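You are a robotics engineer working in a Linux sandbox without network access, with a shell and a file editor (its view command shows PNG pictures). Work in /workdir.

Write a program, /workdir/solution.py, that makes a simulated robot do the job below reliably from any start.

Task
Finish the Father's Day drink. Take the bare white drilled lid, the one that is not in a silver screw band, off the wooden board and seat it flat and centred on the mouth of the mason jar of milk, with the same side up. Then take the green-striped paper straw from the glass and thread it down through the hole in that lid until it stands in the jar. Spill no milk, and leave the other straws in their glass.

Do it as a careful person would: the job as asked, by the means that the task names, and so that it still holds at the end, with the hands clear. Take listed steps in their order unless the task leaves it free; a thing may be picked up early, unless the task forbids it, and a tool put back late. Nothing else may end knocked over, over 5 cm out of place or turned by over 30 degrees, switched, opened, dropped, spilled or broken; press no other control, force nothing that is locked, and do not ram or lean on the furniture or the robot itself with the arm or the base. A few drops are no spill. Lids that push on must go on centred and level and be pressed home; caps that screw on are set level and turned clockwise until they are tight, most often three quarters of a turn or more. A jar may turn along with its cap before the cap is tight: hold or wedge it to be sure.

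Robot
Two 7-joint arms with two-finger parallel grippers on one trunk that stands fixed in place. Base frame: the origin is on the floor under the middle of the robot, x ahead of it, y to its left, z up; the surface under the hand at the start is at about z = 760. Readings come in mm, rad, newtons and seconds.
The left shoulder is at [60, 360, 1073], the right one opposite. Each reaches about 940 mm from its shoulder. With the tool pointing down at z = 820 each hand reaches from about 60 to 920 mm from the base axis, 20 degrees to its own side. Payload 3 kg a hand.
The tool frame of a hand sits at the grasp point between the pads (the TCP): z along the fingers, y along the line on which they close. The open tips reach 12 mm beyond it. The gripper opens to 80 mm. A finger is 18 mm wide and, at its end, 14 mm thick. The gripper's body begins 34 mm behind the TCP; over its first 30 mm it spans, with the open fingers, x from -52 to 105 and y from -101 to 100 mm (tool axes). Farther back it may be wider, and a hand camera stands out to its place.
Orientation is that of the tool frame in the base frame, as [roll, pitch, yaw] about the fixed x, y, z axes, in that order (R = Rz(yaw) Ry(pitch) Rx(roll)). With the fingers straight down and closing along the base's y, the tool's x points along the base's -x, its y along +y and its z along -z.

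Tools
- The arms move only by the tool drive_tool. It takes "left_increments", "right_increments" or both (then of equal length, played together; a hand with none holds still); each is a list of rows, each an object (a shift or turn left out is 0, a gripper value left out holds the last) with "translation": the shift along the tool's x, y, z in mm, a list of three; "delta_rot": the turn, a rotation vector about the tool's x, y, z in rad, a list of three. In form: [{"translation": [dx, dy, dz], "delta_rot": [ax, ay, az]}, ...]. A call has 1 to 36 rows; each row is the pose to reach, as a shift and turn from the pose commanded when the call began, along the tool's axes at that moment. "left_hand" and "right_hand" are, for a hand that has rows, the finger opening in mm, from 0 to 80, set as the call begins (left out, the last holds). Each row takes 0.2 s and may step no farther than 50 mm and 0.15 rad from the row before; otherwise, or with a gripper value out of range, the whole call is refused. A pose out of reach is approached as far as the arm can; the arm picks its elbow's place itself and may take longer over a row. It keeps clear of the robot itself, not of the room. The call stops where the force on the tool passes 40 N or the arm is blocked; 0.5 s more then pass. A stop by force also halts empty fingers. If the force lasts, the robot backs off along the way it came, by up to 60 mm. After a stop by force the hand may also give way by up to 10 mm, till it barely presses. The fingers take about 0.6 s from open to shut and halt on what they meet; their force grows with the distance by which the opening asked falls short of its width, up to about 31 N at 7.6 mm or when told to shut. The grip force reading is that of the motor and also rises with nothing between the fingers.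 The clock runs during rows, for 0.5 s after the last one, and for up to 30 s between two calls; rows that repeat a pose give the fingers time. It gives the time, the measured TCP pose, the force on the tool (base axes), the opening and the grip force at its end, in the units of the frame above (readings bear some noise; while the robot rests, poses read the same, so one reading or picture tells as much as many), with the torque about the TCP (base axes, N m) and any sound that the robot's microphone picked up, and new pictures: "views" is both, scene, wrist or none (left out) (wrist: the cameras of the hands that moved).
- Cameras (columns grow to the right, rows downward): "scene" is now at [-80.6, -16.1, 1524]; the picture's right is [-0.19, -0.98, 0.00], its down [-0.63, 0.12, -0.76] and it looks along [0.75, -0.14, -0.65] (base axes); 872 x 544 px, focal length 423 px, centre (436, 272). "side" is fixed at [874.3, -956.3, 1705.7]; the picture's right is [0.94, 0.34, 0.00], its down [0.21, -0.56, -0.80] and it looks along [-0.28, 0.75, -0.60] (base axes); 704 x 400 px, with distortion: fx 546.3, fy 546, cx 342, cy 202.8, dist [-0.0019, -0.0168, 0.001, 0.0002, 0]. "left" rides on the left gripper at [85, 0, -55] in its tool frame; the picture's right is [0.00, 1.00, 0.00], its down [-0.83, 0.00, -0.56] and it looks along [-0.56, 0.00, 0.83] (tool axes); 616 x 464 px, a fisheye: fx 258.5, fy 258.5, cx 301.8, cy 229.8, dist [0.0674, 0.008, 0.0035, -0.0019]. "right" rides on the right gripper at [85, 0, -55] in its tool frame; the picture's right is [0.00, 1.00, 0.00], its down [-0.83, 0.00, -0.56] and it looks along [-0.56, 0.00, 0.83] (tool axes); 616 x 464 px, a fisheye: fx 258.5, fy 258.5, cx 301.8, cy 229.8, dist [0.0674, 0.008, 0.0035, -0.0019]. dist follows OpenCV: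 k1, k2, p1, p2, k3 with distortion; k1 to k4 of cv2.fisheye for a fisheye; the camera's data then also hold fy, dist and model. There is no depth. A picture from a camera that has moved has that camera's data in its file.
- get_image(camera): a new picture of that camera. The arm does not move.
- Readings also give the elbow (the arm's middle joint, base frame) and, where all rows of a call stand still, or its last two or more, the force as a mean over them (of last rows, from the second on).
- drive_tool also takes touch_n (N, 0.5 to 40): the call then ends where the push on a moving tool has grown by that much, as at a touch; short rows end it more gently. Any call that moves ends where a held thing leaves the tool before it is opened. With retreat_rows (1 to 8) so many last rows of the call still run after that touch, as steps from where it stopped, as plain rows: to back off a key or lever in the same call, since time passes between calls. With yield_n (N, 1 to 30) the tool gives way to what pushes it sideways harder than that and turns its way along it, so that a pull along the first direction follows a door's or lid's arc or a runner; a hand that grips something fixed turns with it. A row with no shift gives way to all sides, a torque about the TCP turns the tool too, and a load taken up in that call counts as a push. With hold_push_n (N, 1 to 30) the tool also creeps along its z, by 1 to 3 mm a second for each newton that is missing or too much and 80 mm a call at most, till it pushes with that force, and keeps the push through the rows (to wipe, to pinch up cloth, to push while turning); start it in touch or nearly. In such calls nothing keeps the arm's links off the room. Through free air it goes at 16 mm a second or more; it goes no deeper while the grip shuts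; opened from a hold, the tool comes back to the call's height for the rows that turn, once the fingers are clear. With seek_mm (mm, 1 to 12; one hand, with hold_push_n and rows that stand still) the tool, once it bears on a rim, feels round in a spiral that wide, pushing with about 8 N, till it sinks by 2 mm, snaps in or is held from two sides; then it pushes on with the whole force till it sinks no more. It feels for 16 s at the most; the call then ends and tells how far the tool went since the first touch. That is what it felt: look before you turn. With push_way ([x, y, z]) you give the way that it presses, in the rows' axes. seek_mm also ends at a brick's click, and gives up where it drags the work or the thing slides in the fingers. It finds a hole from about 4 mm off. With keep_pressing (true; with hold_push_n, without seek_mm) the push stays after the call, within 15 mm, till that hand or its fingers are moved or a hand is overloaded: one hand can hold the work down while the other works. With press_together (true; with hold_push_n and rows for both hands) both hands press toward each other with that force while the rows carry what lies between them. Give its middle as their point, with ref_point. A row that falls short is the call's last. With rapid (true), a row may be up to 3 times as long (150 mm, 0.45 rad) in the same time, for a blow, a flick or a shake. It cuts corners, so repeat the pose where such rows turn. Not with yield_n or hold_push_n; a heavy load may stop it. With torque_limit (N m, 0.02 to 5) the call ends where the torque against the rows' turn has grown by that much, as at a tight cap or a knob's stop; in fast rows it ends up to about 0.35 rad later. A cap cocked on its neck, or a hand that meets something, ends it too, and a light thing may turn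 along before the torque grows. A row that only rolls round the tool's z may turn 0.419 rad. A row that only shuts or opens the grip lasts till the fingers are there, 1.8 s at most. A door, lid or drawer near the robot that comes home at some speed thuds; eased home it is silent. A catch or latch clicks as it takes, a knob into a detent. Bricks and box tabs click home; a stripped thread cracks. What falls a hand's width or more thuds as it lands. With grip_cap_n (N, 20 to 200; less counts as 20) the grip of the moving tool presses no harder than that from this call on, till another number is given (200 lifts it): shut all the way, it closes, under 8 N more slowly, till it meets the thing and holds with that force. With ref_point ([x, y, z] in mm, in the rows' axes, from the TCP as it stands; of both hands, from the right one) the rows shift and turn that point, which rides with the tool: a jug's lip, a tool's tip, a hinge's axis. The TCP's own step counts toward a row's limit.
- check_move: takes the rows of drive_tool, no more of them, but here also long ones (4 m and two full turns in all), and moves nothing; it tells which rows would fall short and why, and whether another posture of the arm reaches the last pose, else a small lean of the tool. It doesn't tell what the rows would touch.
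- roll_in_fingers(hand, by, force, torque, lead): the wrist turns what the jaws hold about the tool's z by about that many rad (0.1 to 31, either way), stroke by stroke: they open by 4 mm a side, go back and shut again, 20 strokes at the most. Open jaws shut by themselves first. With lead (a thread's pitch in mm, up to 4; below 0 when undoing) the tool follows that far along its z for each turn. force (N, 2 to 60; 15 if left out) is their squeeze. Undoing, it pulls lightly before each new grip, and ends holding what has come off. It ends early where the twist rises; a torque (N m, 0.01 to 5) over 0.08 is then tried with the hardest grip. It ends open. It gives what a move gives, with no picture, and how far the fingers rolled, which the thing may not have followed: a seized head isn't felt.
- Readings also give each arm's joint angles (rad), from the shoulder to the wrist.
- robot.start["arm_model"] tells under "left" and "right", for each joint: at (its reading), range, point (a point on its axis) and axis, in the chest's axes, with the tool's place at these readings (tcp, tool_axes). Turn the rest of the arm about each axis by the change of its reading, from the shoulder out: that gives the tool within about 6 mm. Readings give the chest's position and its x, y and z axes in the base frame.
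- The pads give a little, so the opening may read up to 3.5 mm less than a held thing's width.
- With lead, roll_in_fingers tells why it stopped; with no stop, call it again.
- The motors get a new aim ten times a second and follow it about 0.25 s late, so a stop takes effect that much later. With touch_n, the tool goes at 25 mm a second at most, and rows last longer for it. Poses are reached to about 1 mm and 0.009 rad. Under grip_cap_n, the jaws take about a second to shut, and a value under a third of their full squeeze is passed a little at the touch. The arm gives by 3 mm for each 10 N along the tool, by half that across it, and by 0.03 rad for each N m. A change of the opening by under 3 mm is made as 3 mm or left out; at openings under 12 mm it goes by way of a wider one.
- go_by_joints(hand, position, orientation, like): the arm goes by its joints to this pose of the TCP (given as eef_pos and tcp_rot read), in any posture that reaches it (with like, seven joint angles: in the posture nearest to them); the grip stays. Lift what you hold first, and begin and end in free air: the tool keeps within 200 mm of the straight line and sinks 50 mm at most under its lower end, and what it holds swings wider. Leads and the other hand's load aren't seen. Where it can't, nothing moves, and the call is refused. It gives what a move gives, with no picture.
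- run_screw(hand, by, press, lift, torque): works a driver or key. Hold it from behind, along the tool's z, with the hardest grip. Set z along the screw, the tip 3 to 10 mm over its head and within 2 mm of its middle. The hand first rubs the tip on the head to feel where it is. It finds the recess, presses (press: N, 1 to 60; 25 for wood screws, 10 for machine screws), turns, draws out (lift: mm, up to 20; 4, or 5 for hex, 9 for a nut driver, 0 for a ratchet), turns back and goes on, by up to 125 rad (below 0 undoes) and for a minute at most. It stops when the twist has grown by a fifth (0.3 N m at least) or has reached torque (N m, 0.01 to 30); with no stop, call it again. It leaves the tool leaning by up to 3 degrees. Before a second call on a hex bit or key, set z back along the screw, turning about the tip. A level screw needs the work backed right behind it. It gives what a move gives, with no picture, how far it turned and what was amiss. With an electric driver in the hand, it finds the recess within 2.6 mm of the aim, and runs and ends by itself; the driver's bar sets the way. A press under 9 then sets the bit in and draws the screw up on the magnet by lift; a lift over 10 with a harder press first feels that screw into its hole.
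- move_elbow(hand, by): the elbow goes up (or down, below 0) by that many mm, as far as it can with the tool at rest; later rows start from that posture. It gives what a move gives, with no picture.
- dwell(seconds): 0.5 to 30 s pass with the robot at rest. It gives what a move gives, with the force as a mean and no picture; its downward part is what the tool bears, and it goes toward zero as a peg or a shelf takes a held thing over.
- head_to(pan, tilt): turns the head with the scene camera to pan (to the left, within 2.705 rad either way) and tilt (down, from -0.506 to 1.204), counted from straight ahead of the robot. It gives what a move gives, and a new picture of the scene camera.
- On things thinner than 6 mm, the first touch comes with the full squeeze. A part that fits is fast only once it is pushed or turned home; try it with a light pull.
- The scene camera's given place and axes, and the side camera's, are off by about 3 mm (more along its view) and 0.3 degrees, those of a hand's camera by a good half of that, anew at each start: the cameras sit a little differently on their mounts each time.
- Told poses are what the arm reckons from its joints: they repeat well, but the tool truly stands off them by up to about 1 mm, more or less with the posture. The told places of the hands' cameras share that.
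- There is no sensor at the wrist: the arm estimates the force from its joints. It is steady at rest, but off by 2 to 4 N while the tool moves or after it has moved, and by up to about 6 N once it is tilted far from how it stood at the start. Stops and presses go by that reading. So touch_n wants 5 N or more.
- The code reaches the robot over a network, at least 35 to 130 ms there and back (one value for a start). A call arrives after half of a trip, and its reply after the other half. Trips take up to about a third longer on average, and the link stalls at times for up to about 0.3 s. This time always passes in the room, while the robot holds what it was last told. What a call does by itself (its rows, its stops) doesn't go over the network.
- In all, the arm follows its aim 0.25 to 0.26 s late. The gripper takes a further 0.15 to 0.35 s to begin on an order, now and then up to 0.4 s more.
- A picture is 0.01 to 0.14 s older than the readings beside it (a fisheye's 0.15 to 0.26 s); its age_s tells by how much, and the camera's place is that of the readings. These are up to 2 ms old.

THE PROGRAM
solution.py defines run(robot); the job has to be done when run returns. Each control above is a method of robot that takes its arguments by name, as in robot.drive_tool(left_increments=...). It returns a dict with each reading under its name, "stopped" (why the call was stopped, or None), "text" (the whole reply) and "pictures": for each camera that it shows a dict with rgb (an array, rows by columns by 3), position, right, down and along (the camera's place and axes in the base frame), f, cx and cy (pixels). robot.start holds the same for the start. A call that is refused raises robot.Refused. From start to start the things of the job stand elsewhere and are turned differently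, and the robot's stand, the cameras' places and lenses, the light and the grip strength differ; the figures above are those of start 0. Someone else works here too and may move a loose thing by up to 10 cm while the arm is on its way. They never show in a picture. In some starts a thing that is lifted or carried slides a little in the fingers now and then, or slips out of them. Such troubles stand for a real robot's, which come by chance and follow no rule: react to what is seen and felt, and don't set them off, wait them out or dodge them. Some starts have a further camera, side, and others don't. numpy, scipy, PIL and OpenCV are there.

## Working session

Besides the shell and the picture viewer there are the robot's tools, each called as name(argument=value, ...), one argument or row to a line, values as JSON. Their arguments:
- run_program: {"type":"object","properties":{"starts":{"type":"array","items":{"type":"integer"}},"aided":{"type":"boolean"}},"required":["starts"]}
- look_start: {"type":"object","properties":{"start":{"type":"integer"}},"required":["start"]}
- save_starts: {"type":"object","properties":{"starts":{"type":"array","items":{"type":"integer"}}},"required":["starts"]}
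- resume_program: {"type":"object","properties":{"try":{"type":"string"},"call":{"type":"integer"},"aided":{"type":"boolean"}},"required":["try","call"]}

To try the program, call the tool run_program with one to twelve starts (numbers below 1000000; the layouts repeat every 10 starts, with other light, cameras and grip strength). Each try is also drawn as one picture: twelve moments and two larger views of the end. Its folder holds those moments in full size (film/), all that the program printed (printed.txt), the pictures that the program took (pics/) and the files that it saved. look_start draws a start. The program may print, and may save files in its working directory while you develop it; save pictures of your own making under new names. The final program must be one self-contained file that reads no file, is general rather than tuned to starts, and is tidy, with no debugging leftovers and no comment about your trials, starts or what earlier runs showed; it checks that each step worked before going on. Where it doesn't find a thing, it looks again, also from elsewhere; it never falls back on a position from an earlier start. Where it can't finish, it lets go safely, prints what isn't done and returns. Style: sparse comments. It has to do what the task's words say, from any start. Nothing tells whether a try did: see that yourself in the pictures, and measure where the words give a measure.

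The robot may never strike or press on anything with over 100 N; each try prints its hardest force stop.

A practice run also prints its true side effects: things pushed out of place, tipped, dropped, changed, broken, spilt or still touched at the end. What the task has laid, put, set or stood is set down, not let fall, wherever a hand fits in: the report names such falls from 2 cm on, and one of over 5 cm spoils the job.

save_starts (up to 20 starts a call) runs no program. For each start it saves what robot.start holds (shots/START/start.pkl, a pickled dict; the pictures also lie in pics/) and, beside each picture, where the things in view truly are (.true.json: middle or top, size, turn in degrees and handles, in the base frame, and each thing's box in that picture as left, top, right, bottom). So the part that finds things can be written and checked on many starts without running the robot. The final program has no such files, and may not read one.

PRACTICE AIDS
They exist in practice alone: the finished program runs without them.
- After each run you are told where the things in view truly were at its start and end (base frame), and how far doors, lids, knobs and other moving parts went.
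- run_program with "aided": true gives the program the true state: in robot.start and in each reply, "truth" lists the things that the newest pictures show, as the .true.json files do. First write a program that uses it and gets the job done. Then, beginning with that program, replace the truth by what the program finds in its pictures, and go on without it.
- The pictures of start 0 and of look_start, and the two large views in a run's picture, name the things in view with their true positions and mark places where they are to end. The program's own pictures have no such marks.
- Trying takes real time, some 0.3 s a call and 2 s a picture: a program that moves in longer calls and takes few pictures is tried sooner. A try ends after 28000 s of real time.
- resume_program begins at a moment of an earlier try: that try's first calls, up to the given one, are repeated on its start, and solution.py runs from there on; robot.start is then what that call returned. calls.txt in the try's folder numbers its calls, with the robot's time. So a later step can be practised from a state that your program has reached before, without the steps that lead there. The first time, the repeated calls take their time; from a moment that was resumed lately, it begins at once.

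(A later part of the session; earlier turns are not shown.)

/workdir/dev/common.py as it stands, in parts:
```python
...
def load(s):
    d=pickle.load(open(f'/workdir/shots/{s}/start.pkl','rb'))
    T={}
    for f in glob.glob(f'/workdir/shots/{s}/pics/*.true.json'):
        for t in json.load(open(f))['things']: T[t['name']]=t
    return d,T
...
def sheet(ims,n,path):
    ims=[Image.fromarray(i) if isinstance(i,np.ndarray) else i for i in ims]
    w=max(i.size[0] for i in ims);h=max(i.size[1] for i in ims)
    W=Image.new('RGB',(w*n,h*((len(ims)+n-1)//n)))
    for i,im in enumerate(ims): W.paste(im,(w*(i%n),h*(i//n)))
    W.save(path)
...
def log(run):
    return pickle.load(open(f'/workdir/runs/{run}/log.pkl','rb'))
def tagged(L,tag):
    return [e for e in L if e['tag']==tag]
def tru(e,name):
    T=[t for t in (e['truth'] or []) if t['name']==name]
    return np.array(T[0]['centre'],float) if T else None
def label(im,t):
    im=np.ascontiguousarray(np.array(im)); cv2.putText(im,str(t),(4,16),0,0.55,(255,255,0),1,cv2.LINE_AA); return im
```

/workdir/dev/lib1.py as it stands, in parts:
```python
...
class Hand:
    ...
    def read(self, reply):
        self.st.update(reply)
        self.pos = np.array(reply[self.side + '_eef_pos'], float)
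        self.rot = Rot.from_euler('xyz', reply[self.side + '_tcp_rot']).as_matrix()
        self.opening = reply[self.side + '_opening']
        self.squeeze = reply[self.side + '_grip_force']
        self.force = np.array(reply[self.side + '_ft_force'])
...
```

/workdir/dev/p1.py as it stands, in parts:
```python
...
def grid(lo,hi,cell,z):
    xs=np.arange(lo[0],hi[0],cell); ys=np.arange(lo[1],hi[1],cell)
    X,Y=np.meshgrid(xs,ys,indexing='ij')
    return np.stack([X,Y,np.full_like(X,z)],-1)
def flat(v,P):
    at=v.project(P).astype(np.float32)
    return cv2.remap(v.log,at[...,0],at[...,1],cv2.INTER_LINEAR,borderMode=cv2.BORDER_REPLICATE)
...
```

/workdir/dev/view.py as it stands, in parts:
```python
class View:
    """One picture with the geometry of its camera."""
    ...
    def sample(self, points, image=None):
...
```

View /tmp/a.png

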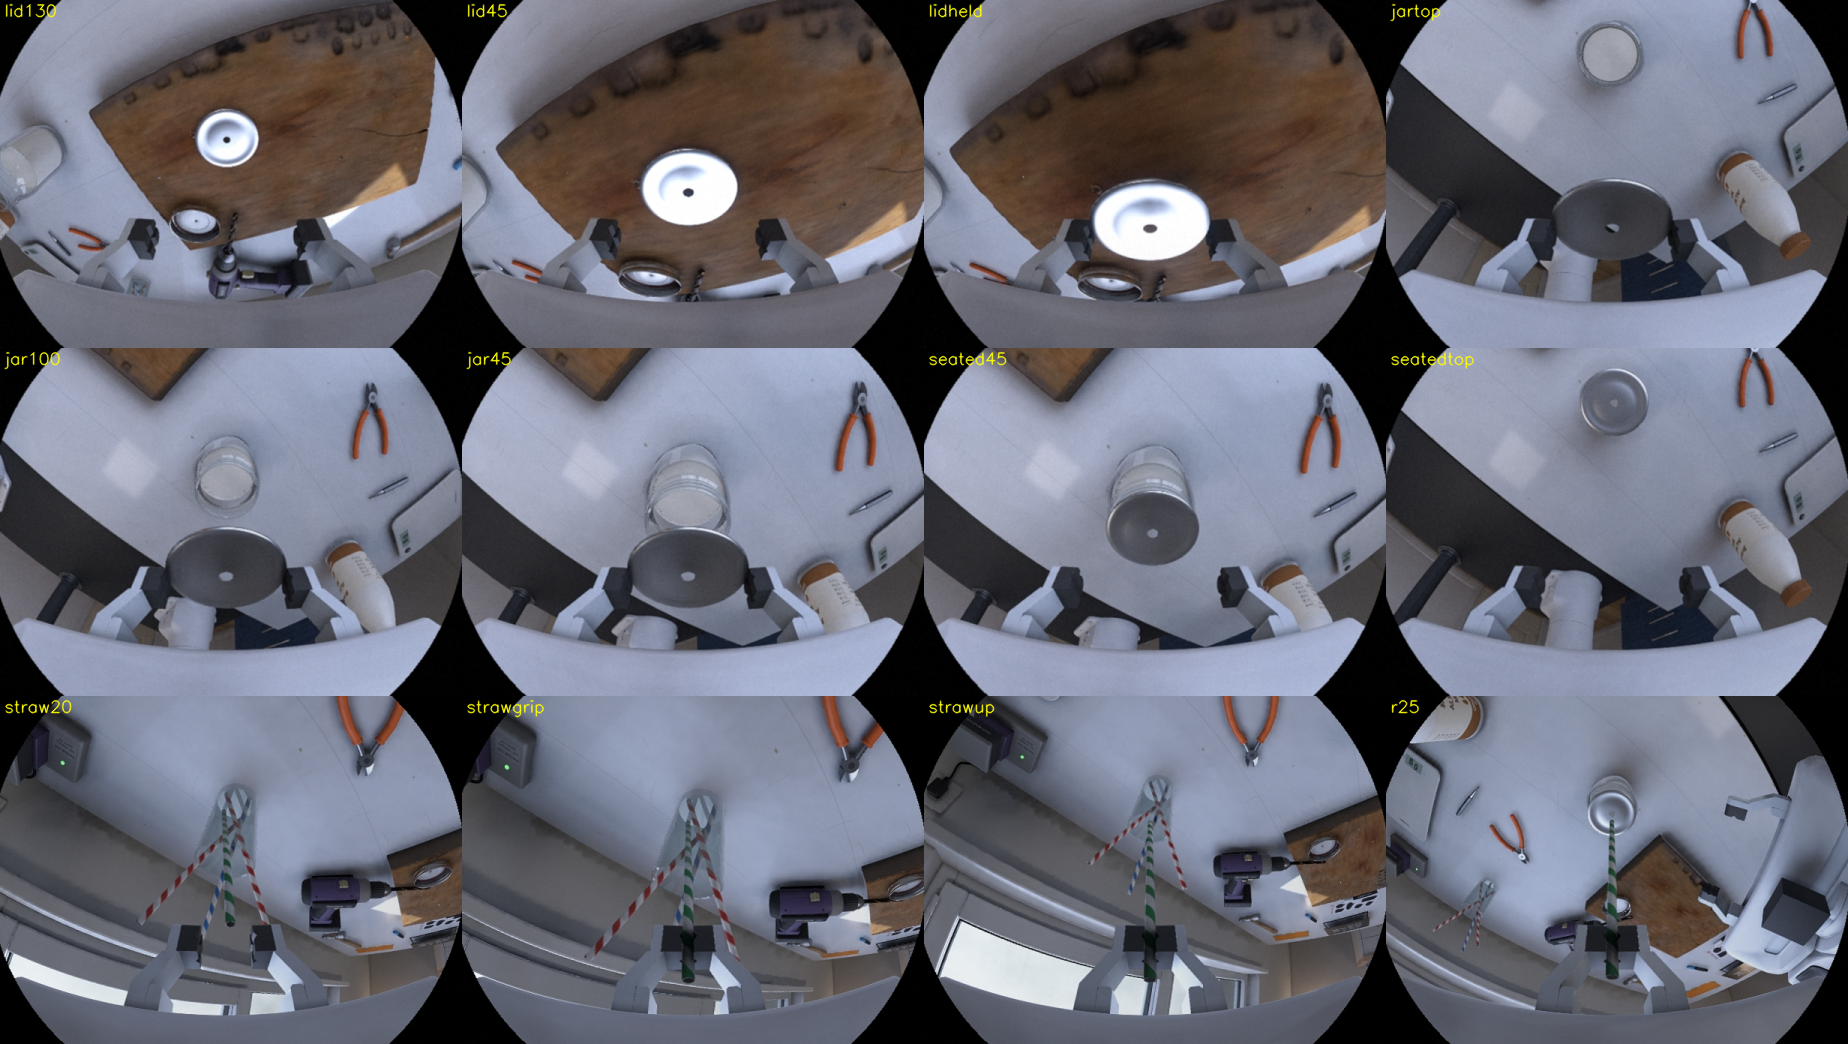

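```bash
cd /workdir; cat > dev/p3.py <<'E'
exec(open('dev/p1.py').read().split("if __name__")[0])
from scipy import optimize
def concentric(view, guess, radii):
    a=np.linspace(0,2*np.pi,90,endpoint=False)
    r=np.arange(radii[0],radii[1],0.3)
    spokes=np.stack([np.cos(a),np.sin(a),0*a],-1)[:,None]*r[:,None]
    grey=ndimage.gaussian_filter(view.log.mean(-1),0.6)
    def blur(d):
        g=np.gradient(view.sample(guess+[*d,0]+spokes,grey),axis=1)/0.3
        g=g/np.sqrt(g*g+0.02**2)
        return -np.mean(g.mean(0)**2)
    cand=[(x,y) for x in np.arange(-3,3.1,1) for y in np.arange(-3,3.1,1)]
    d=np.array(min(cand,key=blur))
    q=optimize.minimize(blur,d,method='Nelder-Mead',options=dict(xatol=0.02,fatol=1e-4,initial_simplex=d+[[0,0],[.5,0],[0,.5]]))
    return guess+[*q.x,0],-q.fun
ims=[]
for run in ['014_start20']+['017_start%d'%s for s in range(21,30)]:
    L=log(run); out=[]
    for tag,name,z,rad in (('lid130','drilled jar lid',796,(30,38)),('lid130','drilled jar lid',796,(2,7)),('jartop','mason jar',868,(22,40)),('seatedtop','drilled jar lid',883,(30,38)),('seatedtop','drilled jar lid',883,(2,7))):
        E=tagged(L,tag)
        if not E or tru(E[0],name) is None: out.append(' '*20); continue
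        e=E[0]; v=View(e['pic']); t=tru(e,name); t[2]=z
        t0=time.time(); c,s=concentric(v,t+[1,-1,0],rad)
        out.append('%5.1f %5.1f (%.2f)'%(*(c-t)[:2],s))
        if rad[0]>10 and len(ims)<24: ims.append(label(np.clip(np.exp(flat(v,grid(t[:2]-50,t[:2]+50,0.45,z)))-12,0,255).astype(np.uint8),run[-2:]+tag))
    print(run,' | '.join(out),round(time.time()-t0,2))
sheet(ims,8,'/tmp/a.png')
E
python3 dev/p3.py
```

```text
014_start20  -0.5  -0.2 (0.52) |  -1.9  -0.1 (0.73) |  -1.2   0.1 (0.31) |  -1.7  -2.7 (0.22) |  -1.7  -0.8 (0.43) 0.03
017_start21  -1.6   1.4 (0.47) |  -2.7   1.2 (0.71) |  -2.1  -1.8 (0.35) |  -2.0  -3.9 (0.26) |  -1.7  -1.8 (0.51) 0.03
017_start22   1.9   1.5 (0.55) |   0.9   1.5 (0.73) |  -2.6   3.2 (0.15) |                      |                      0.06
017_start23  -2.0   1.5 (0.50) |  -3.4   1.6 (0.71) |  -0.5   3.2 (0.32) |                      |                      0.06
017_start24   2.1  -1.9 (0.48) |   1.3  -1.9 (0.71) |  -6.5   4.5 (0.02) |                      |                      0.07
017_start25   2.0  -0.7 (0.53) |   0.7  -0.7 (0.73) |   1.1   2.3 (0.33) |  -1.9   2.3 (0.25) |   0.7   2.3 (0.47) 0.03
017_start26   3.2   1.2 (0.48) |   2.6   1.0 (0.71) |   1.2  -0.1 (0.15) |                      |                      0.06
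017_start27   1.8  -0.9 (0.55) |   0.3  -0.7 (0.74) |  -0.9  -1.5 (0.33) |                      |                      0.07
017_start28   1.3   1.7 (0.57) |  -0.4   1.6 (0.76) |  -0.5   0.9 (0.34) |                      |                      0.06
017_start29  -0.4  -0.0 (0.56) |  -2.0  -0.0 (0.73) |   1.2  -3.5 (0.10) |                      |                      0.07
```

View /tmp/a.png

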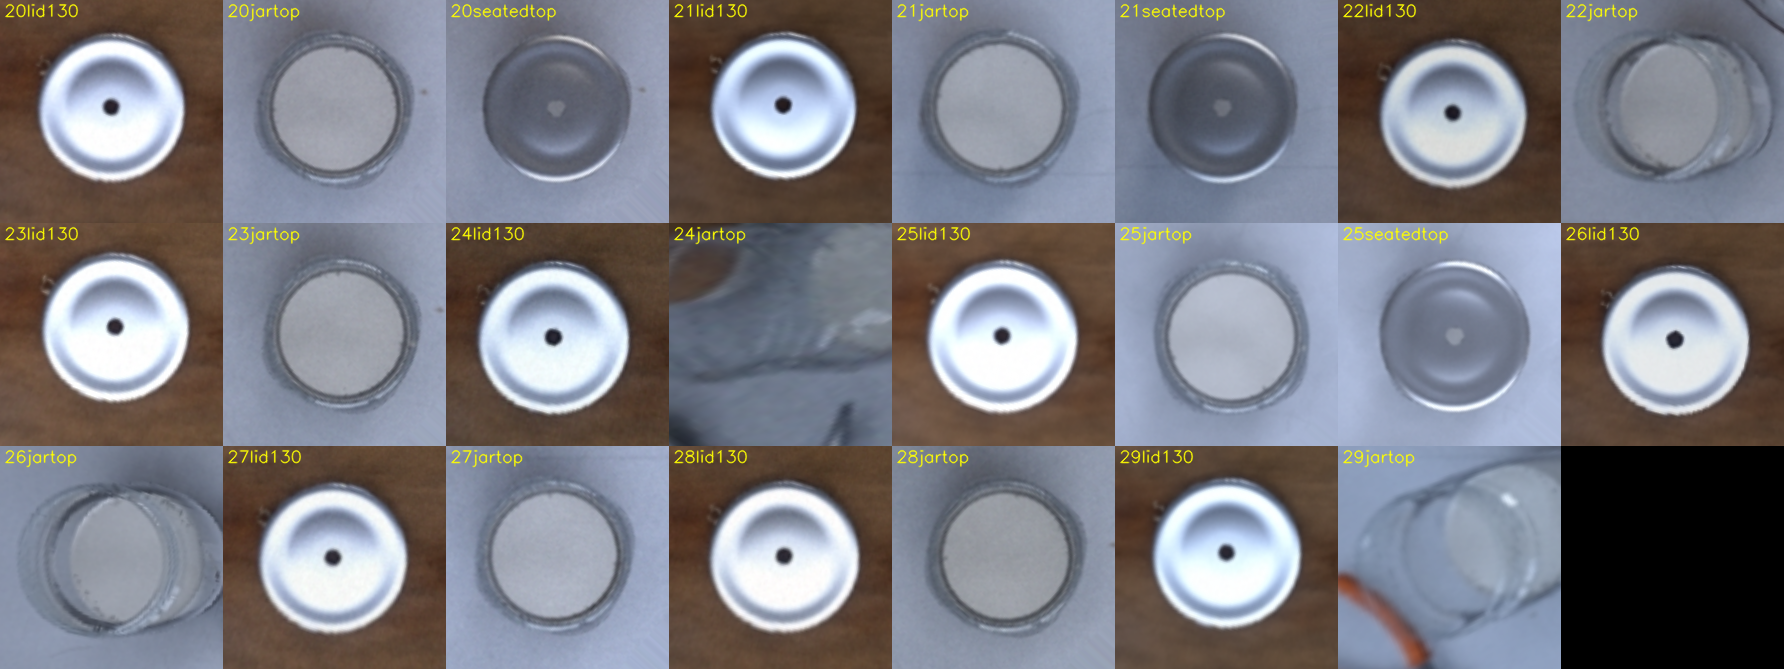

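```bash
cd /workdir; cat > dev/a_base.py <<'E'
"""Seats the drilled lid on the mason jar and threads the green-striped straw through its hole."""
import cv2
import numpy as np
from scipy import ndimage, optimize
from scipy.spatial.transform import Rotation

# Lengths are in mm, angles in rad.
TABLE = 760.0
BOARD = TABLE + 33
MILK, NECK, MOUTH = TABLE + 70, TABLE + 108, TABLE + 120
JAR_FLOOR = TABLE + 5
LID_RADIUS, LID_MIDDLE, HOLE_RADIUS = 34.0, 2.0, 4.0
STRAW_LENGTH, STRAW_RADIUS, STRIPE_PITCH = 197.0, 3.0, 20.0
WORKTOP = (300, -520), (900, 480)

UP = np.array([0.0, 0.0, 1.0])
CAMERA = np.array([85.0, 0.0, -55.0])
FINGERTIP = 12.0
REACH = 780.0
CLEAR = TABLE + 270


class Failed(Exception):
    pass


def unit(v):
    return np.asarray(v, float) / np.linalg.norm(v)


def at(point, z):
    return np.array([point[0], point[1], z], float)


def apart(a, b):
    return np.hypot(a[0] - b[0], a[1] - b[1])


def heading(v):
    return np.arctan2(v[1], v[0])


def level(angle):
    return np.array([np.cos(angle), np.sin(angle), 0.0])


def turn(vector):
    return Rotation.from_rotvec(vector).as_matrix()


def swing(a, b):
    """The shortest rotation vector that takes the direction a to b."""
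    axis = np.cross(a, b)
    sine = np.linalg.norm(axis)
    return axis * np.arctan2(sine, np.dot(a, b)) / max(sine, 1e-9)


def down(yaw=0.0, lean=0.0):
    """Fingers down with the camera opposite to the heading yaw, leaning towards that heading."""
    return turn(yaw * UP) @ turn([0, -lean, 0]) @ np.diag([-1.0, 1.0, -1.0])


class View:
    """One picture with the geometry of its camera."""

    def __init__(self, picture):
        self.eye = np.array(picture['position'], float)
        self.axes = np.array([picture[k] for k in ('right', 'down', 'along')], float)
        self.focal = np.array([picture['f'], picture.get('fy', picture['f'])])
        self.middle = np.array([picture['cx'], picture['cy']])
        self.lens = [*picture['dist'][::-1], 1.0] if picture.get('model') == 'fisheye' else None
        self.log = np.log(picture['rgb'].astype(np.float32) + 12)
        self.grey = cv2.GaussianBlur(self.log.mean(-1), (0, 0), 0.6)

    def project(self, points):
        p = (points - self.eye) @ self.axes.T
        if self.lens is None:
            return self.middle + self.focal * p[..., :2] / np.maximum(p[..., 2:], 1e-3)
        r = np.maximum(np.hypot(p[..., 0], p[..., 1]), 1e-9)
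        angle = np.arctan2(r, p[..., 2])
        bent = angle * np.polyval(self.lens, np.minimum(angle, 1.5) ** 2)
        return self.middle + self.focal * p[..., :2] * (bent / r)[..., None]

    def sample(self, points, image=None):
        pixels = np.moveaxis(self.project(points), -1, 0)[::-1]
        return ndimage.map_coordinates(self.grey if image is None else image, pixels, order=1, mode='nearest')


class Hand:
    def __init__(self, robot, side):
        self.robot, self.side = robot, side
        outward = 1 if side == 'left' else -1
        self.shoulder = np.array([60.0, 360.0 * outward, 1073.0])
        self.home = np.array([430.0, 420.0 * outward, TABLE + 380])
        self.read(robot.start)
        self.aim = self.pos, self.rot

    def read(self, reply):
        self.pos = np.array(reply[self.side + '_eef_pos'], float)
        self.rot = Rotation.from_euler('xyz', reply[self.side + '_tcp_rot']).as_matrix()
        self.opening = reply[self.side + '_opening']
        self.squeeze = reply[self.side + '_grip_force']

    def bearing(self, point):
        return heading(point - self.shoulder)

    def reaches(self, point):
        return apart(point, self.shoulder) < REACH

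    def wrist(self, pos, rot):
        """Lean and yaw of an orientation, the yaw on the branch that the last joint can follow."""
        lean = swing(-UP, rot[:, 2])
        middle = self.bearing(pos) - 0.78
        yaw = heading(-(turn(-lean) @ rot)[:, 0])
        return lean, middle + (yaw - middle + np.pi) % (2 * np.pi) - np.pi

    def drive(self, rows, opening=None, **options):
        options[self.side + '_increments'] = rows
        if opening is not None:
            options[self.side + '_hand'] = float(opening)
        reply = self.robot.drive_tool(**options)
        self.read(reply)
        return not reply['stopped']

    def travel(self, legs, opening=None, **options):
        """Goes through (position, orientation, step) legs; tells whether the last pose was reached."""
        poses = [self.aim]
        for pos, rot, step in legs:
            start, start_rot = poses[-1]
            (lean0, yaw0), (lean1, yaw1) = self.wrist(start, start_rot), self.wrist(pos, rot)
            angle = np.linalg.norm(lean1 - lean0) + abs(yaw1 - yaw0)
            count = int(max(np.linalg.norm(pos - start) / step, angle / 0.14)) + 1
            for k in np.arange(1, count + 1) / count:
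                poses.append((start + k * (pos - start),
                              turn(lean0 + k * (lean1 - lean0)) @ down(yaw0 + k * (yaw1 - yaw0))))
        for first in range(1, len(poses), 35):
            part = poses[first:first + 35]
            origin, axes = self.aim
            rows = [{'translation': (axes.T @ (pos - origin)).tolist(),
                     'delta_rot': Rotation.from_matrix(axes.T @ rot).as_rotvec().tolist()} for pos, rot in part]
            free = self.drive(rows + rows[-1:], opening, **options)
            pos, rot = self.aim = part[-1]
            if not free or np.linalg.norm(self.pos - pos) > 2.5 or Rotation.from_matrix(self.rot.T @ rot).magnitude() > 0.03:
                self.aim = self.pos, self.rot
                return False
        return True

    def move(self, pos, rot=None, step=40.0, opening=None, **options):
        return self.travel([(pos, self.aim[1] if rot is None else rot, step)], opening, **options)

    def fly(self, pos, rot, opening=None):
        """Goes to a pose over the top of everything on the table."""
        here, now = self.aim
        legs = [(at(here, CLEAR), now, 40.0)] if here[2] < CLEAR - 1 and apart(here, pos) > 20 else []
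        if pos[2] < CLEAR - 1 and apart(here, pos) > 20:
            legs.append((at(pos, CLEAR), rot, 45.0))
        return self.travel(legs + [(pos, rot, 45.0)], opening)

    def park(self):
        if np.linalg.norm(self.pos - self.home) > 10:
            self.fly(self.home, down())

    def grip(self, opening, rows=2):
        self.drive([{}] * rows, opening)

    def look(self):
        return View(self.robot.get_image(camera=self.side)['pictures'][self.side])
E
cat > dev/b_rings.py <<'E'


def grid(low, high, cell, z):
    x, y = np.meshgrid(np.arange(low[0], high[0], cell), np.arange(low[1], high[1], cell), indexing='ij')
    return np.stack([x, y, np.full_like(x, z)], -1)


def around(point, half):
    return point[:2] - half, point[:2] + half


def ring_map(plan, radius, cell, faint):
    """For each cell of a plan view, how well the edges at this radius run round it."""
    gx, gy = np.gradient(cv2.GaussianBlur(plan, (0, 0), 0.7), cell)
    strength = gx * gx + gy * gy + faint * faint
    half = int(radius / cell + 4)
    x, y = np.mgrid[-half:half + 1, -half:half + 1] * cell
    weight = np.exp(-0.5 * ((np.hypot(x, y) - radius) / (0.7 * cell)) ** 2)
    weight = weight / weight.sum() * np.exp(2j * np.arctan2(y, x))
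    return (cv2.filter2D((gx * gx - gy * gy) / strength, -1, weight.real.astype(np.float32))
            + cv2.filter2D(2 * gx * gy / strength, -1, weight.imag.astype(np.float32)))


def ring_peaks(views, area, rings, count=1, cell=1.5):
    """The best centres in an area for a set of (height, radius, faint edge, weight) rings, with scores."""
    score = 0
    for z, radius, faint, weight in rings:
        points = grid(*area, cell, z)
        for view in views:
            score = score + weight / len(views) * ring_map(view.sample(points), radius, cell, faint)
    peaks = []
    for _ in range(count):
        best = np.unravel_index(score.argmax(), score.shape)
        peaks.append((score[best], points[best]))
        score[np.linalg.norm(points - points[best], axis=-1) < 40] = -1
    return peaks


def lid_rings(z):
    return [(z + 1, LID_RADIUS - 0.5, 0.012, 1.0), (z, HOLE_RADIUS, 0.03, 0.5)]


JAR_AFAR = [(MILK, 35.0, 0.004, 1.0), (MOUTH - 1, 30.5, 0.004, 1.0)]
JAR_ABOVE = [(NECK, 27.5, 0.012, 1.0)]


def concentric(view, guess, inner, outer, span=3.0):
    """The centre near a guess round which the edges between two radii are sharpest, and that sharpness."""
    angles = np.linspace(0, 2 * np.pi, 72, endpoint=False)
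    radii = np.arange(inner, outer, 0.3)
    spokes = np.stack([np.cos(angles), np.sin(angles), 0 * angles], -1)[:, None] * radii[:, None]

    def blur(shift):
        slope = np.gradient(view.sample(guess + [*shift, 0] + spokes), 0.3, axis=1)
        return -np.mean(np.mean(slope / np.hypot(slope, 0.02), 0) ** 2)

    steps = np.arange(-span, span + 0.1)
    start = np.array(min(((x, y) for x in steps for y in steps), key=blur))
    fit = optimize.minimize(blur, start, method='Nelder-Mead', options={
        'xatol': 0.02, 'fatol': 1e-4, 'initial_simplex': start + [[0, 0], [0.5, 0], [0, 0.5]]})
    return guess + [*fit.x, 0], -fit.fun


def jar_from_above(view, guess):
    score, centre = ring_peaks([view], around(guess, 70), JAR_ABOVE, cell=1.0)[0]
    centre, sharpness = concentric(view, centre, 24, 34)
    return centre if score > 0.5 and sharpness > 0.15 else None


def lid_from_above(view, guess):
    score, centre = ring_peaks([view], around(guess, 70), lid_rings(guess[2]), cell=1.0)[0]
    centre, sharpness = concentric(view, centre, HOLE_RADIUS - 1, HOLE_RADIUS + 1.5)
    return centre if score > 0.6 and sharpness > 0.3 else None


def jar_shift(before, after, jar):
    """How far the jar's body seems to have moved between two pictures from about the same place."""
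    def detail(view, half):
        plan = view.sample(grid(*around(jar, half), 0.5, TABLE))
        return cv2.GaussianBlur(plan, (0, 0), 1.5) - cv2.GaussianBlur(plan, (0, 0), 6)

    match = cv2.matchTemplate(detail(after, 58), detail(before, 48), cv2.TM_CCOEFF_NORMED)
    best = np.array(np.unravel_index(match.argmax(), match.shape))
    return 0.5 * np.linalg.norm(best - (np.array(match.shape) - 1) / 2) if match.max() > 0.5 else np.inf
E
cat > dev/d_job.py <<'E'


class Job:
    LOOKOUTS = [((540, 200), (540, -200)), ((680, 260), (680, -130)), ((420, 140), (420, -280))]
    ACROSS = down(-np.pi / 2)

    def __init__(self, robot):
        self.robot = robot
        self.left, self.right = self.hands = Hand(robot, 'left'), Hand(robot, 'right')
        self.overview = [View(robot.start['pictures'][name]) for name in ('scene', 'left', 'right')]
        self.jar = self.jar_picture = self.carrier = None

    def other(self, hand):
        return self.right if hand is self.left else self.left

    def hand_for(self, point):
        """The hand that does the carrying if it reaches the point, with the other one out of its way."""
        first = self.carrier or self.left
        hand = first if first.reaches(point) else min(self.hands, key=lambda h: apart(point, h.shoulder))
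        self.other(hand).park()
        return hand

    def overviews(self):
        """The latest wide pictures while they hold, then new ones from one lookout after another."""
        if self.overview:
            yield self.overview
        for spots in self.LOOKOUTS:
            for hand, spot in zip(self.hands, spots):
                hand.fly(at(spot, TABLE + 370), down(), 80)
            scene = View(self.robot.get_image(camera='scene')['pictures']['scene'])
            self.overview = [scene] + [hand.look() for hand in self.hands]
            yield self.overview

    def pinpoint(self, hand, guess, measure):
        """Looks straight down on a thing twice, half a turn apart, so that the camera's offset cancels."""
        found = []
        for side in (1, -1):
            for _ in range(3):
                rot = down(hand.bearing(guess) + side * np.pi / 2)
                hand.fly(guess + 205 * UP - rot @ CAMERA, rot, 80)
                centre = measure(hand.look(), guess)
                if centre is None:
                    return None
                guess, beside = centre, apart(centre, guess) > 8
                if not beside:
                    break
            found.append(centre)
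        return np.mean(found, 0) if apart(*found) < 12 else None

    def find_jar(self):
        for views in self.overviews():
            for _, guess in ring_peaks(views, WORKTOP, JAR_AFAR, count=1):
                self.carrier = None
                hand = self.hand_for(guess)
                jar = self.pinpoint(hand, at(guess, NECK), jar_from_above)
                if jar is not None:
                    self.jar, self.carrier = at(jar, MOUTH + LID_MIDDLE), hand
                    self.jar_picture = self.look_at_jar()
                    return
        raise Failed('the mason jar was not found')

    def look_at_jar(self):
        self.carrier.fly(self.jar + 18 * UP, self.ACROSS)
        return self.carrier.look()

    def find_lid(self):
        for views in self.overviews():
            peaks = [peak for z in (BOARD, TABLE, MOUTH)
                     for peak in ring_peaks(views, WORKTOP, lid_rings(z + LID_MIDDLE), count=2)]
            for score, guess in sorted(peaks, key=lambda peak: -peak[0])[:3]:
                if score > 0.4:
                    hand = self.hand_for(guess)
                    lid = self.pinpoint(hand, guess, lid_from_above)
                    if lid is not None:
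                        return hand, lid
        raise Failed('the drilled lid was not found')

    def pick_lid(self, hand, lid):
        """Grips the lid by its rim; gives its place from the TCP in tool axes, or None."""
        hand.fly(lid + 45 * UP, self.ACROSS, 80)
        centre, sharpness = concentric(hand.look(), lid, HOLE_RADIUS - 1, HOLE_RADIUS + 1.5, span=5)
        if sharpness < 0.3 or apart(centre, lid) > 6:
            return None
        grasp = lid + (FINGERTIP - LID_MIDDLE) * UP
        if lid[2] < MOUTH - 20:
            hand.move(grasp + 6 * UP, step=20)
            hand.move(grasp - 5 * UP, step=1, touch_n=5)
            if abs(hand.pos[2] - grasp[2]) > 4:
                return None
            grasp[2] = hand.pos[2] + 0.6
        hand.move(grasp, step=8)
        self.overview = None
        hand.grip(2 * LID_RADIUS - 6, 4)
        if not self.holds_lid(hand):
            return None
        offset = hand.rot.T @ (lid - hand.pos)
        return np.array([offset[0], 0, FINGERTIP - LID_MIDDLE + 0.6])

    @staticmethod
    def holds_lid(hand):
        return hand.squeeze > 8 and hand.opening > 2 * LID_RADIUS - 5

    def carry_lid(self, hand, offset, place):
        """Takes the held lid to just above a place; tells whether it is still held there."""
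        here, rot = hand.aim
        hover = place - self.ACROSS @ offset + 7 * UP
        height = max(here[2], hover[2]) + 10
        there = hand.travel([(at(here, height), rot, 40), (at(hover, height), self.ACROSS, 45), (hover, self.ACROSS, 10)])
        return there and self.holds_lid(hand)

    def set_lid(self, hand, offset, place):
        """Lowers the held lid till it is borne, and lets go."""
        drift = at(hand.pos - hand.aim[0], 0)
        hand.move(place - hand.rot @ offset - drift - 3 * UP, step=1.5, touch_n=5)
        hand.grip(80)
        hand.move(hand.pos + 18 * UP, step=10)

    def seat_lid(self):
        self.find_jar()
        for _ in range(10):
            hand, lid = self.find_lid()
            offset = self.pick_lid(hand, lid)
            place = self.jar
            if hand is not self.carrier:
                way = at(self.carrier.shoulder - lid, 0)
                place = lid + unit(way) * (np.linalg.norm(way) - REACH + 15)
            if offset is None or not self.carry_lid(hand, offset, place):
                hand.grip(80)
                self.overview = None
            elif hand is not self.carrier:
                self.set_lid(hand, offset, place)
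            elif jar_shift(self.jar_picture, hand.look(), self.jar) > 3:
                if self.carry_lid(hand, offset, lid):
                    self.set_lid(hand, offset, lid)
                self.find_jar()
            else:
                self.set_lid(hand, offset, place)
                seated = self.pinpoint(hand, self.jar, lid_from_above)
                if seated is not None and apart(seated, self.jar) < 2:
                    return seated
        raise Failed('the lid could not be seated')


def run(robot):
    job = Job(robot)
    try:
        job.seat_lid()
    except Failed as reason:
        print('Not done:', reason)
    for hand in job.hands:
        hand.park()
E
cat > dev/z_dbg.py <<'E'


# ---------------- debug layer ----------------
import pickle, sys, time, traceback
np.set_printoptions(precision=1, suppress=True, linewidth=200)
LOG, ST, LINES, SEEN = [], {}, [], {}
def say(*a, loud=False):
    s = '%6.1f ' % ST.get('t', 0) + ' '.join(str(x) for x in a); LINES.append(s)
    if loud: print(s)
def fmt(x):
    if isinstance(x, Hand): return x.side
    if isinstance(x, View): return 'v%d' % x.n
    if isinstance(x, np.ndarray): return np.array2string(x, precision=3 if np.abs(x).max() <= 1.01 else 1) if x.size <= 4 else 'A'
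    if isinstance(x, (float, np.floating)): return '%.2f' % x
    if isinstance(x, (list, tuple)): return '(' + ','.join(fmt(y) for y in x) + ')'
    if callable(x): return getattr(x, '__name__', '?')
    if type(x).__name__ == 'Job': return ''
    if hasattr(x, '__dict__'): return '<' + ','.join(fmt(v) for v in x.__dict__.values()) + '>'
    return str(x)
def traced(f, name, args=True):
    def g(*a, **k):
        r = f(*a, **k); say(name, fmt(list(a)) if args else '', '->', fmt(r), TRUTH(name)); return r
    g.__name__ = name
    return g
def TRUTH(name):
    out = ''
    for key, n in (('lid', 'drilled jar lid'), ('jar', 'mason jar'), ('straw', 'paper straw')):
        if key in name and n in SEEN: out += ' T%s=%s/%s' % (key, SEEN[n]['centre'], SEEN[n]['tilt'])
    return out
class Spy:
    def __init__(self, robot):
        self.r = robot; self.Refused = robot.Refused; self.start = robot.start; self.note(robot.start)
    def note(self, reply):
        ST.update(reply)
        for t in reversed(reply.get('truth') or []): SEEN[t['name']] = t
        if reply.get('stopped'): say('STOP', reply['stopped'][:70])
    def __getattr__(self, k):
        def f(**kw):
            reply = getattr(self.r, k)(**kw); self.note(reply); ST['calls'] = ST.get('calls', 0) + 1; return reply
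        return f
_vi = View.__init__
def _view(self, picture):
    _vi(self, picture); self.n = len(LOG); f = sys._getframe(1); names = []
    while f and len(names) < 4: names.append(f.f_code.co_name); f = f.f_back
    tag = [n for n in names if n not in ('look', 'g', '<listcomp>', '_view')][0]
    LOG.append(dict(tag=tag, pic=picture, truth=ST.get('truth'), st={k: v for k, v in ST.items() if k not in ('pictures', 'truth', 'text', 'arm_model')}))
View.__init__ = _view
_tr = Hand.travel
def _travel(self, legs, opening=None, **o):
    ok = _tr(self, legs, opening, **o)
    if not ok: say('  short', self.side, fmt(legs[-1][0]), 'at', fmt(self.pos), 'F', ST[self.side + '_ft_force'], 'call', ST.get('calls'))
    return ok
Hand.travel = _travel
for _n in 'ring_peaks concentric jar_shift straw_plane find_line fit_straw straw_slide green_ends fit_lid lid_side_up'.split():
    if _n in globals(): globals()[_n] = traced(globals()[_n], _n, _n not in ('ring_peaks',))
for _n in [n for n, f in vars(Job).items() if type(f).__name__ == 'function' and n not in ('__init__', 'other', 'hand_for', 'overviews')]:
    setattr(Job, _n, traced(getattr(Job, _n), _n.upper().lower() + ':'))
_run = run
def run(robot):
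    t0 = time.time()
    try: _run(Spy(robot))
    except Exception: print(traceback.format_exc()[-900:])
    finally:
        pickle.dump(LOG, open('log.pkl', 'wb')); open('trace.txt', 'w').write('\n'.join(LINES) + '\n')
        print('t=%.0f pics=%d real=%.0f' % (ST['t'], len(LOG), time.time() - t0))
E
cat > dev/build.sh <<'E'
cd /workdir; cat dev/a_*.py dev/b_*.py $(ls dev/c_*.py 2>/dev/null) dev/d_*.py > dev/main.py
if [ "$1" = final ]; then cp dev/main.py solution.py; else cat dev/main.py $1 dev/z_dbg.py > solution.py; fi
python3 -c "import ast;ast.parse(open('/workdir/solution.py').read())"; wc -l dev/main.py
E
bash dev/build.sh; python3 - <<'E'
import sys; sys.path.insert(0,'/workdir/dev')
from common import *
import time
from main import *
for s in range(20):
    d,T=load(s); V=[View(d['pictures'][n]) for n in ('scene','left','right')]
    t0=time.time()
    j=ring_peaks(V,WORKTOP,JAR_AFAR,2); t1=time.time()
    peaks=sorted([p for z in (BOARD,TABLE,MOUTH) for p in ring_peaks(V,WORKTOP,lid_rings(z+2),2)],key=lambda p:-p[0])
    print(s,'%.2f %.2f'%(j[0][0],j[1][0]),(j[0][1]-T['mason jar']['centre'])[:2],T['drilled jar lid']['centre'],[('%.2f'%p[0],(p[1]-T['drilled jar lid']['centre']).round().astype(int).tolist()) for p in peaks[:3]],'%.1f %.1f'%(t1-t0,time.time()-t1))
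E
```

```text
402 dev/main.py
0 1.23 0.51 [-2.  -0.5] [550.0, 170.0, 795.0] [('0.92', [-1, -2, 0]), ('0.63', [110, -86, 0]), ('0.46', [29, 14, -33])] 0.4 1.0
1 0.99 0.46 [-1.   0.5] [650.0, 220.0, 795.0] [('1.07', [2, 0, 0]), ('0.58', [116, -88, 0]), ('0.48', [22, 4, -33])] 0.4 1.0
2 1.27 0.54 [ 0.5 -1.5] [550.0, 220.0, 795.0] [('1.04', [-1, 0, 0]), ('0.63', [113, -82, 0]), ('0.39', [34, 10, -33])] 0.4 1.0
3 1.11 0.45 [-3.5  1.5] [600.0, 170.0, 795.0] [('0.98', [-3, 2, 0]), ('0.66', [110, -84, 0]), ('0.43', [28, 14, -33])] 0.4 1.0
4 1.08 0.50 [ 3. -3.] [550.0, 220.0, 795.0] [('1.07', [0, -2, 0]), ('0.64', [102, -92, 0]), ('0.46', [34, 10, -33])] 0.3 0.8
5 1.20 0.56 [ 1.  -2.5] [600.0, 170.0, 795.0] [('1.11', [3, 0, 0]), ('0.66', [105, -87, 0]), ('0.45', [38, 6, -33])] 0.3 0.8
6 1.08 0.46 [-4.5 -1.5] [600.0, 220.0, 795.0] [('0.85', [0, -2, 0]), ('0.64', [104, -89, 0]), ('0.43', [8, -6, -33])] 0.3 0.8
7 1.11 0.44 [-6. -1.] [600.0, 170.0, 795.0] [('0.90', [0, 2, 0]), ('0.75', [104, -87, 0]), ('0.59', [22, 4, -33])] 0.3 0.9
8 1.30 0.52 [0. 1.] [550.0, 220.0, 795.0] [('1.19', [2, 1, 0]), ('0.64', [106, -86, 0]), ('0.43', [30, 8, -33])] 0.3 0.8
9 1.30 0.61 [-2.   0.5] [650.0, 170.0, 795.0] [('1.13', [0, 2, 0]), ('0.61', [110, -81, 0]), ('0.49', [36, 9, -33])] 0.3 0.8
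10 1.23 0.64 [ 2.5 -3.5] [550.0, 170.0, 795.0] [('1.21', [2, -2, 0]), ('0.66', [104, -90, 0]), ('0.50', [34, 6, -33])] 0.3 0.8
11 0.89 0.52 [-2.5 -1. ] [650.0, 220.0, 795.0] [('0.81', [1, 0, 0]), ('0.57', [110, -80, 0]), ('0.36', [121, -394, -33])] 0.3 0.8
12 1.23 0.47 [-4.  0.] [550.0, 220.0, 795.0] [('1.09', [-1, 1, 0]), ('0.67', [110, -88, 0]), ('0.53', [26, 7, -33])] 0.3 0.9
13 1.33 0.58 [-2.  0.] [600.0, 170.0, 795.0] [('1.14', [-2, 0, 0]), ('0.65', [102, -84, 0]), ('0.55', [30, 9, -33])] 0.3 0.9
14 0.95 0.58 [0. 0.] [550.0, 220.0, 795.0] [('0.83', [-1, -2, 0]), ('0.67', [104, -84, 0]), ('0.44', [24, 16, -33])] 0.3 0.9
15 0.89 0.43 [-5. -1.] [600.0, 170.0, 795.0] [('0.69', [2, 0, 0]), ('0.66', [106, -86, 0]), ('0.46', [44, 15, -33])] 0.3 0.9
16 1.09 0.56 [0.  1.5] [600.0, 220.0, 795.0] [('0.91', [-2, 1, 0]), ('0.66', [110, -83, 0]), ('0.54', [27, 13, -33])] 0.3 0.9
17 0.91 0.41 [-3.   0.5] [600.0, 170.0, 795.0] [('0.81', [0, 2, 0]), ('0.66', [100, -93, 0]), ('0.55', [21, 2, -33])] 0.3 0.9
18 1.18 0.53 [3. 1.] [550.0, 220.0, 795.0] [('0.81', [4, 0, 0]), ('0.59', [102, -77, 0]), ('0.42', [-92, -276, 87])] 0.3 0.9
19 1.00 0.54 [-2. -1.] [650.0, 170.0, 795.0] [('0.86', [-2, -2, 0]), ('0.61', [108, -92, 0]), ('0.43', [37, 14, -33])] 0.3 0.9
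```

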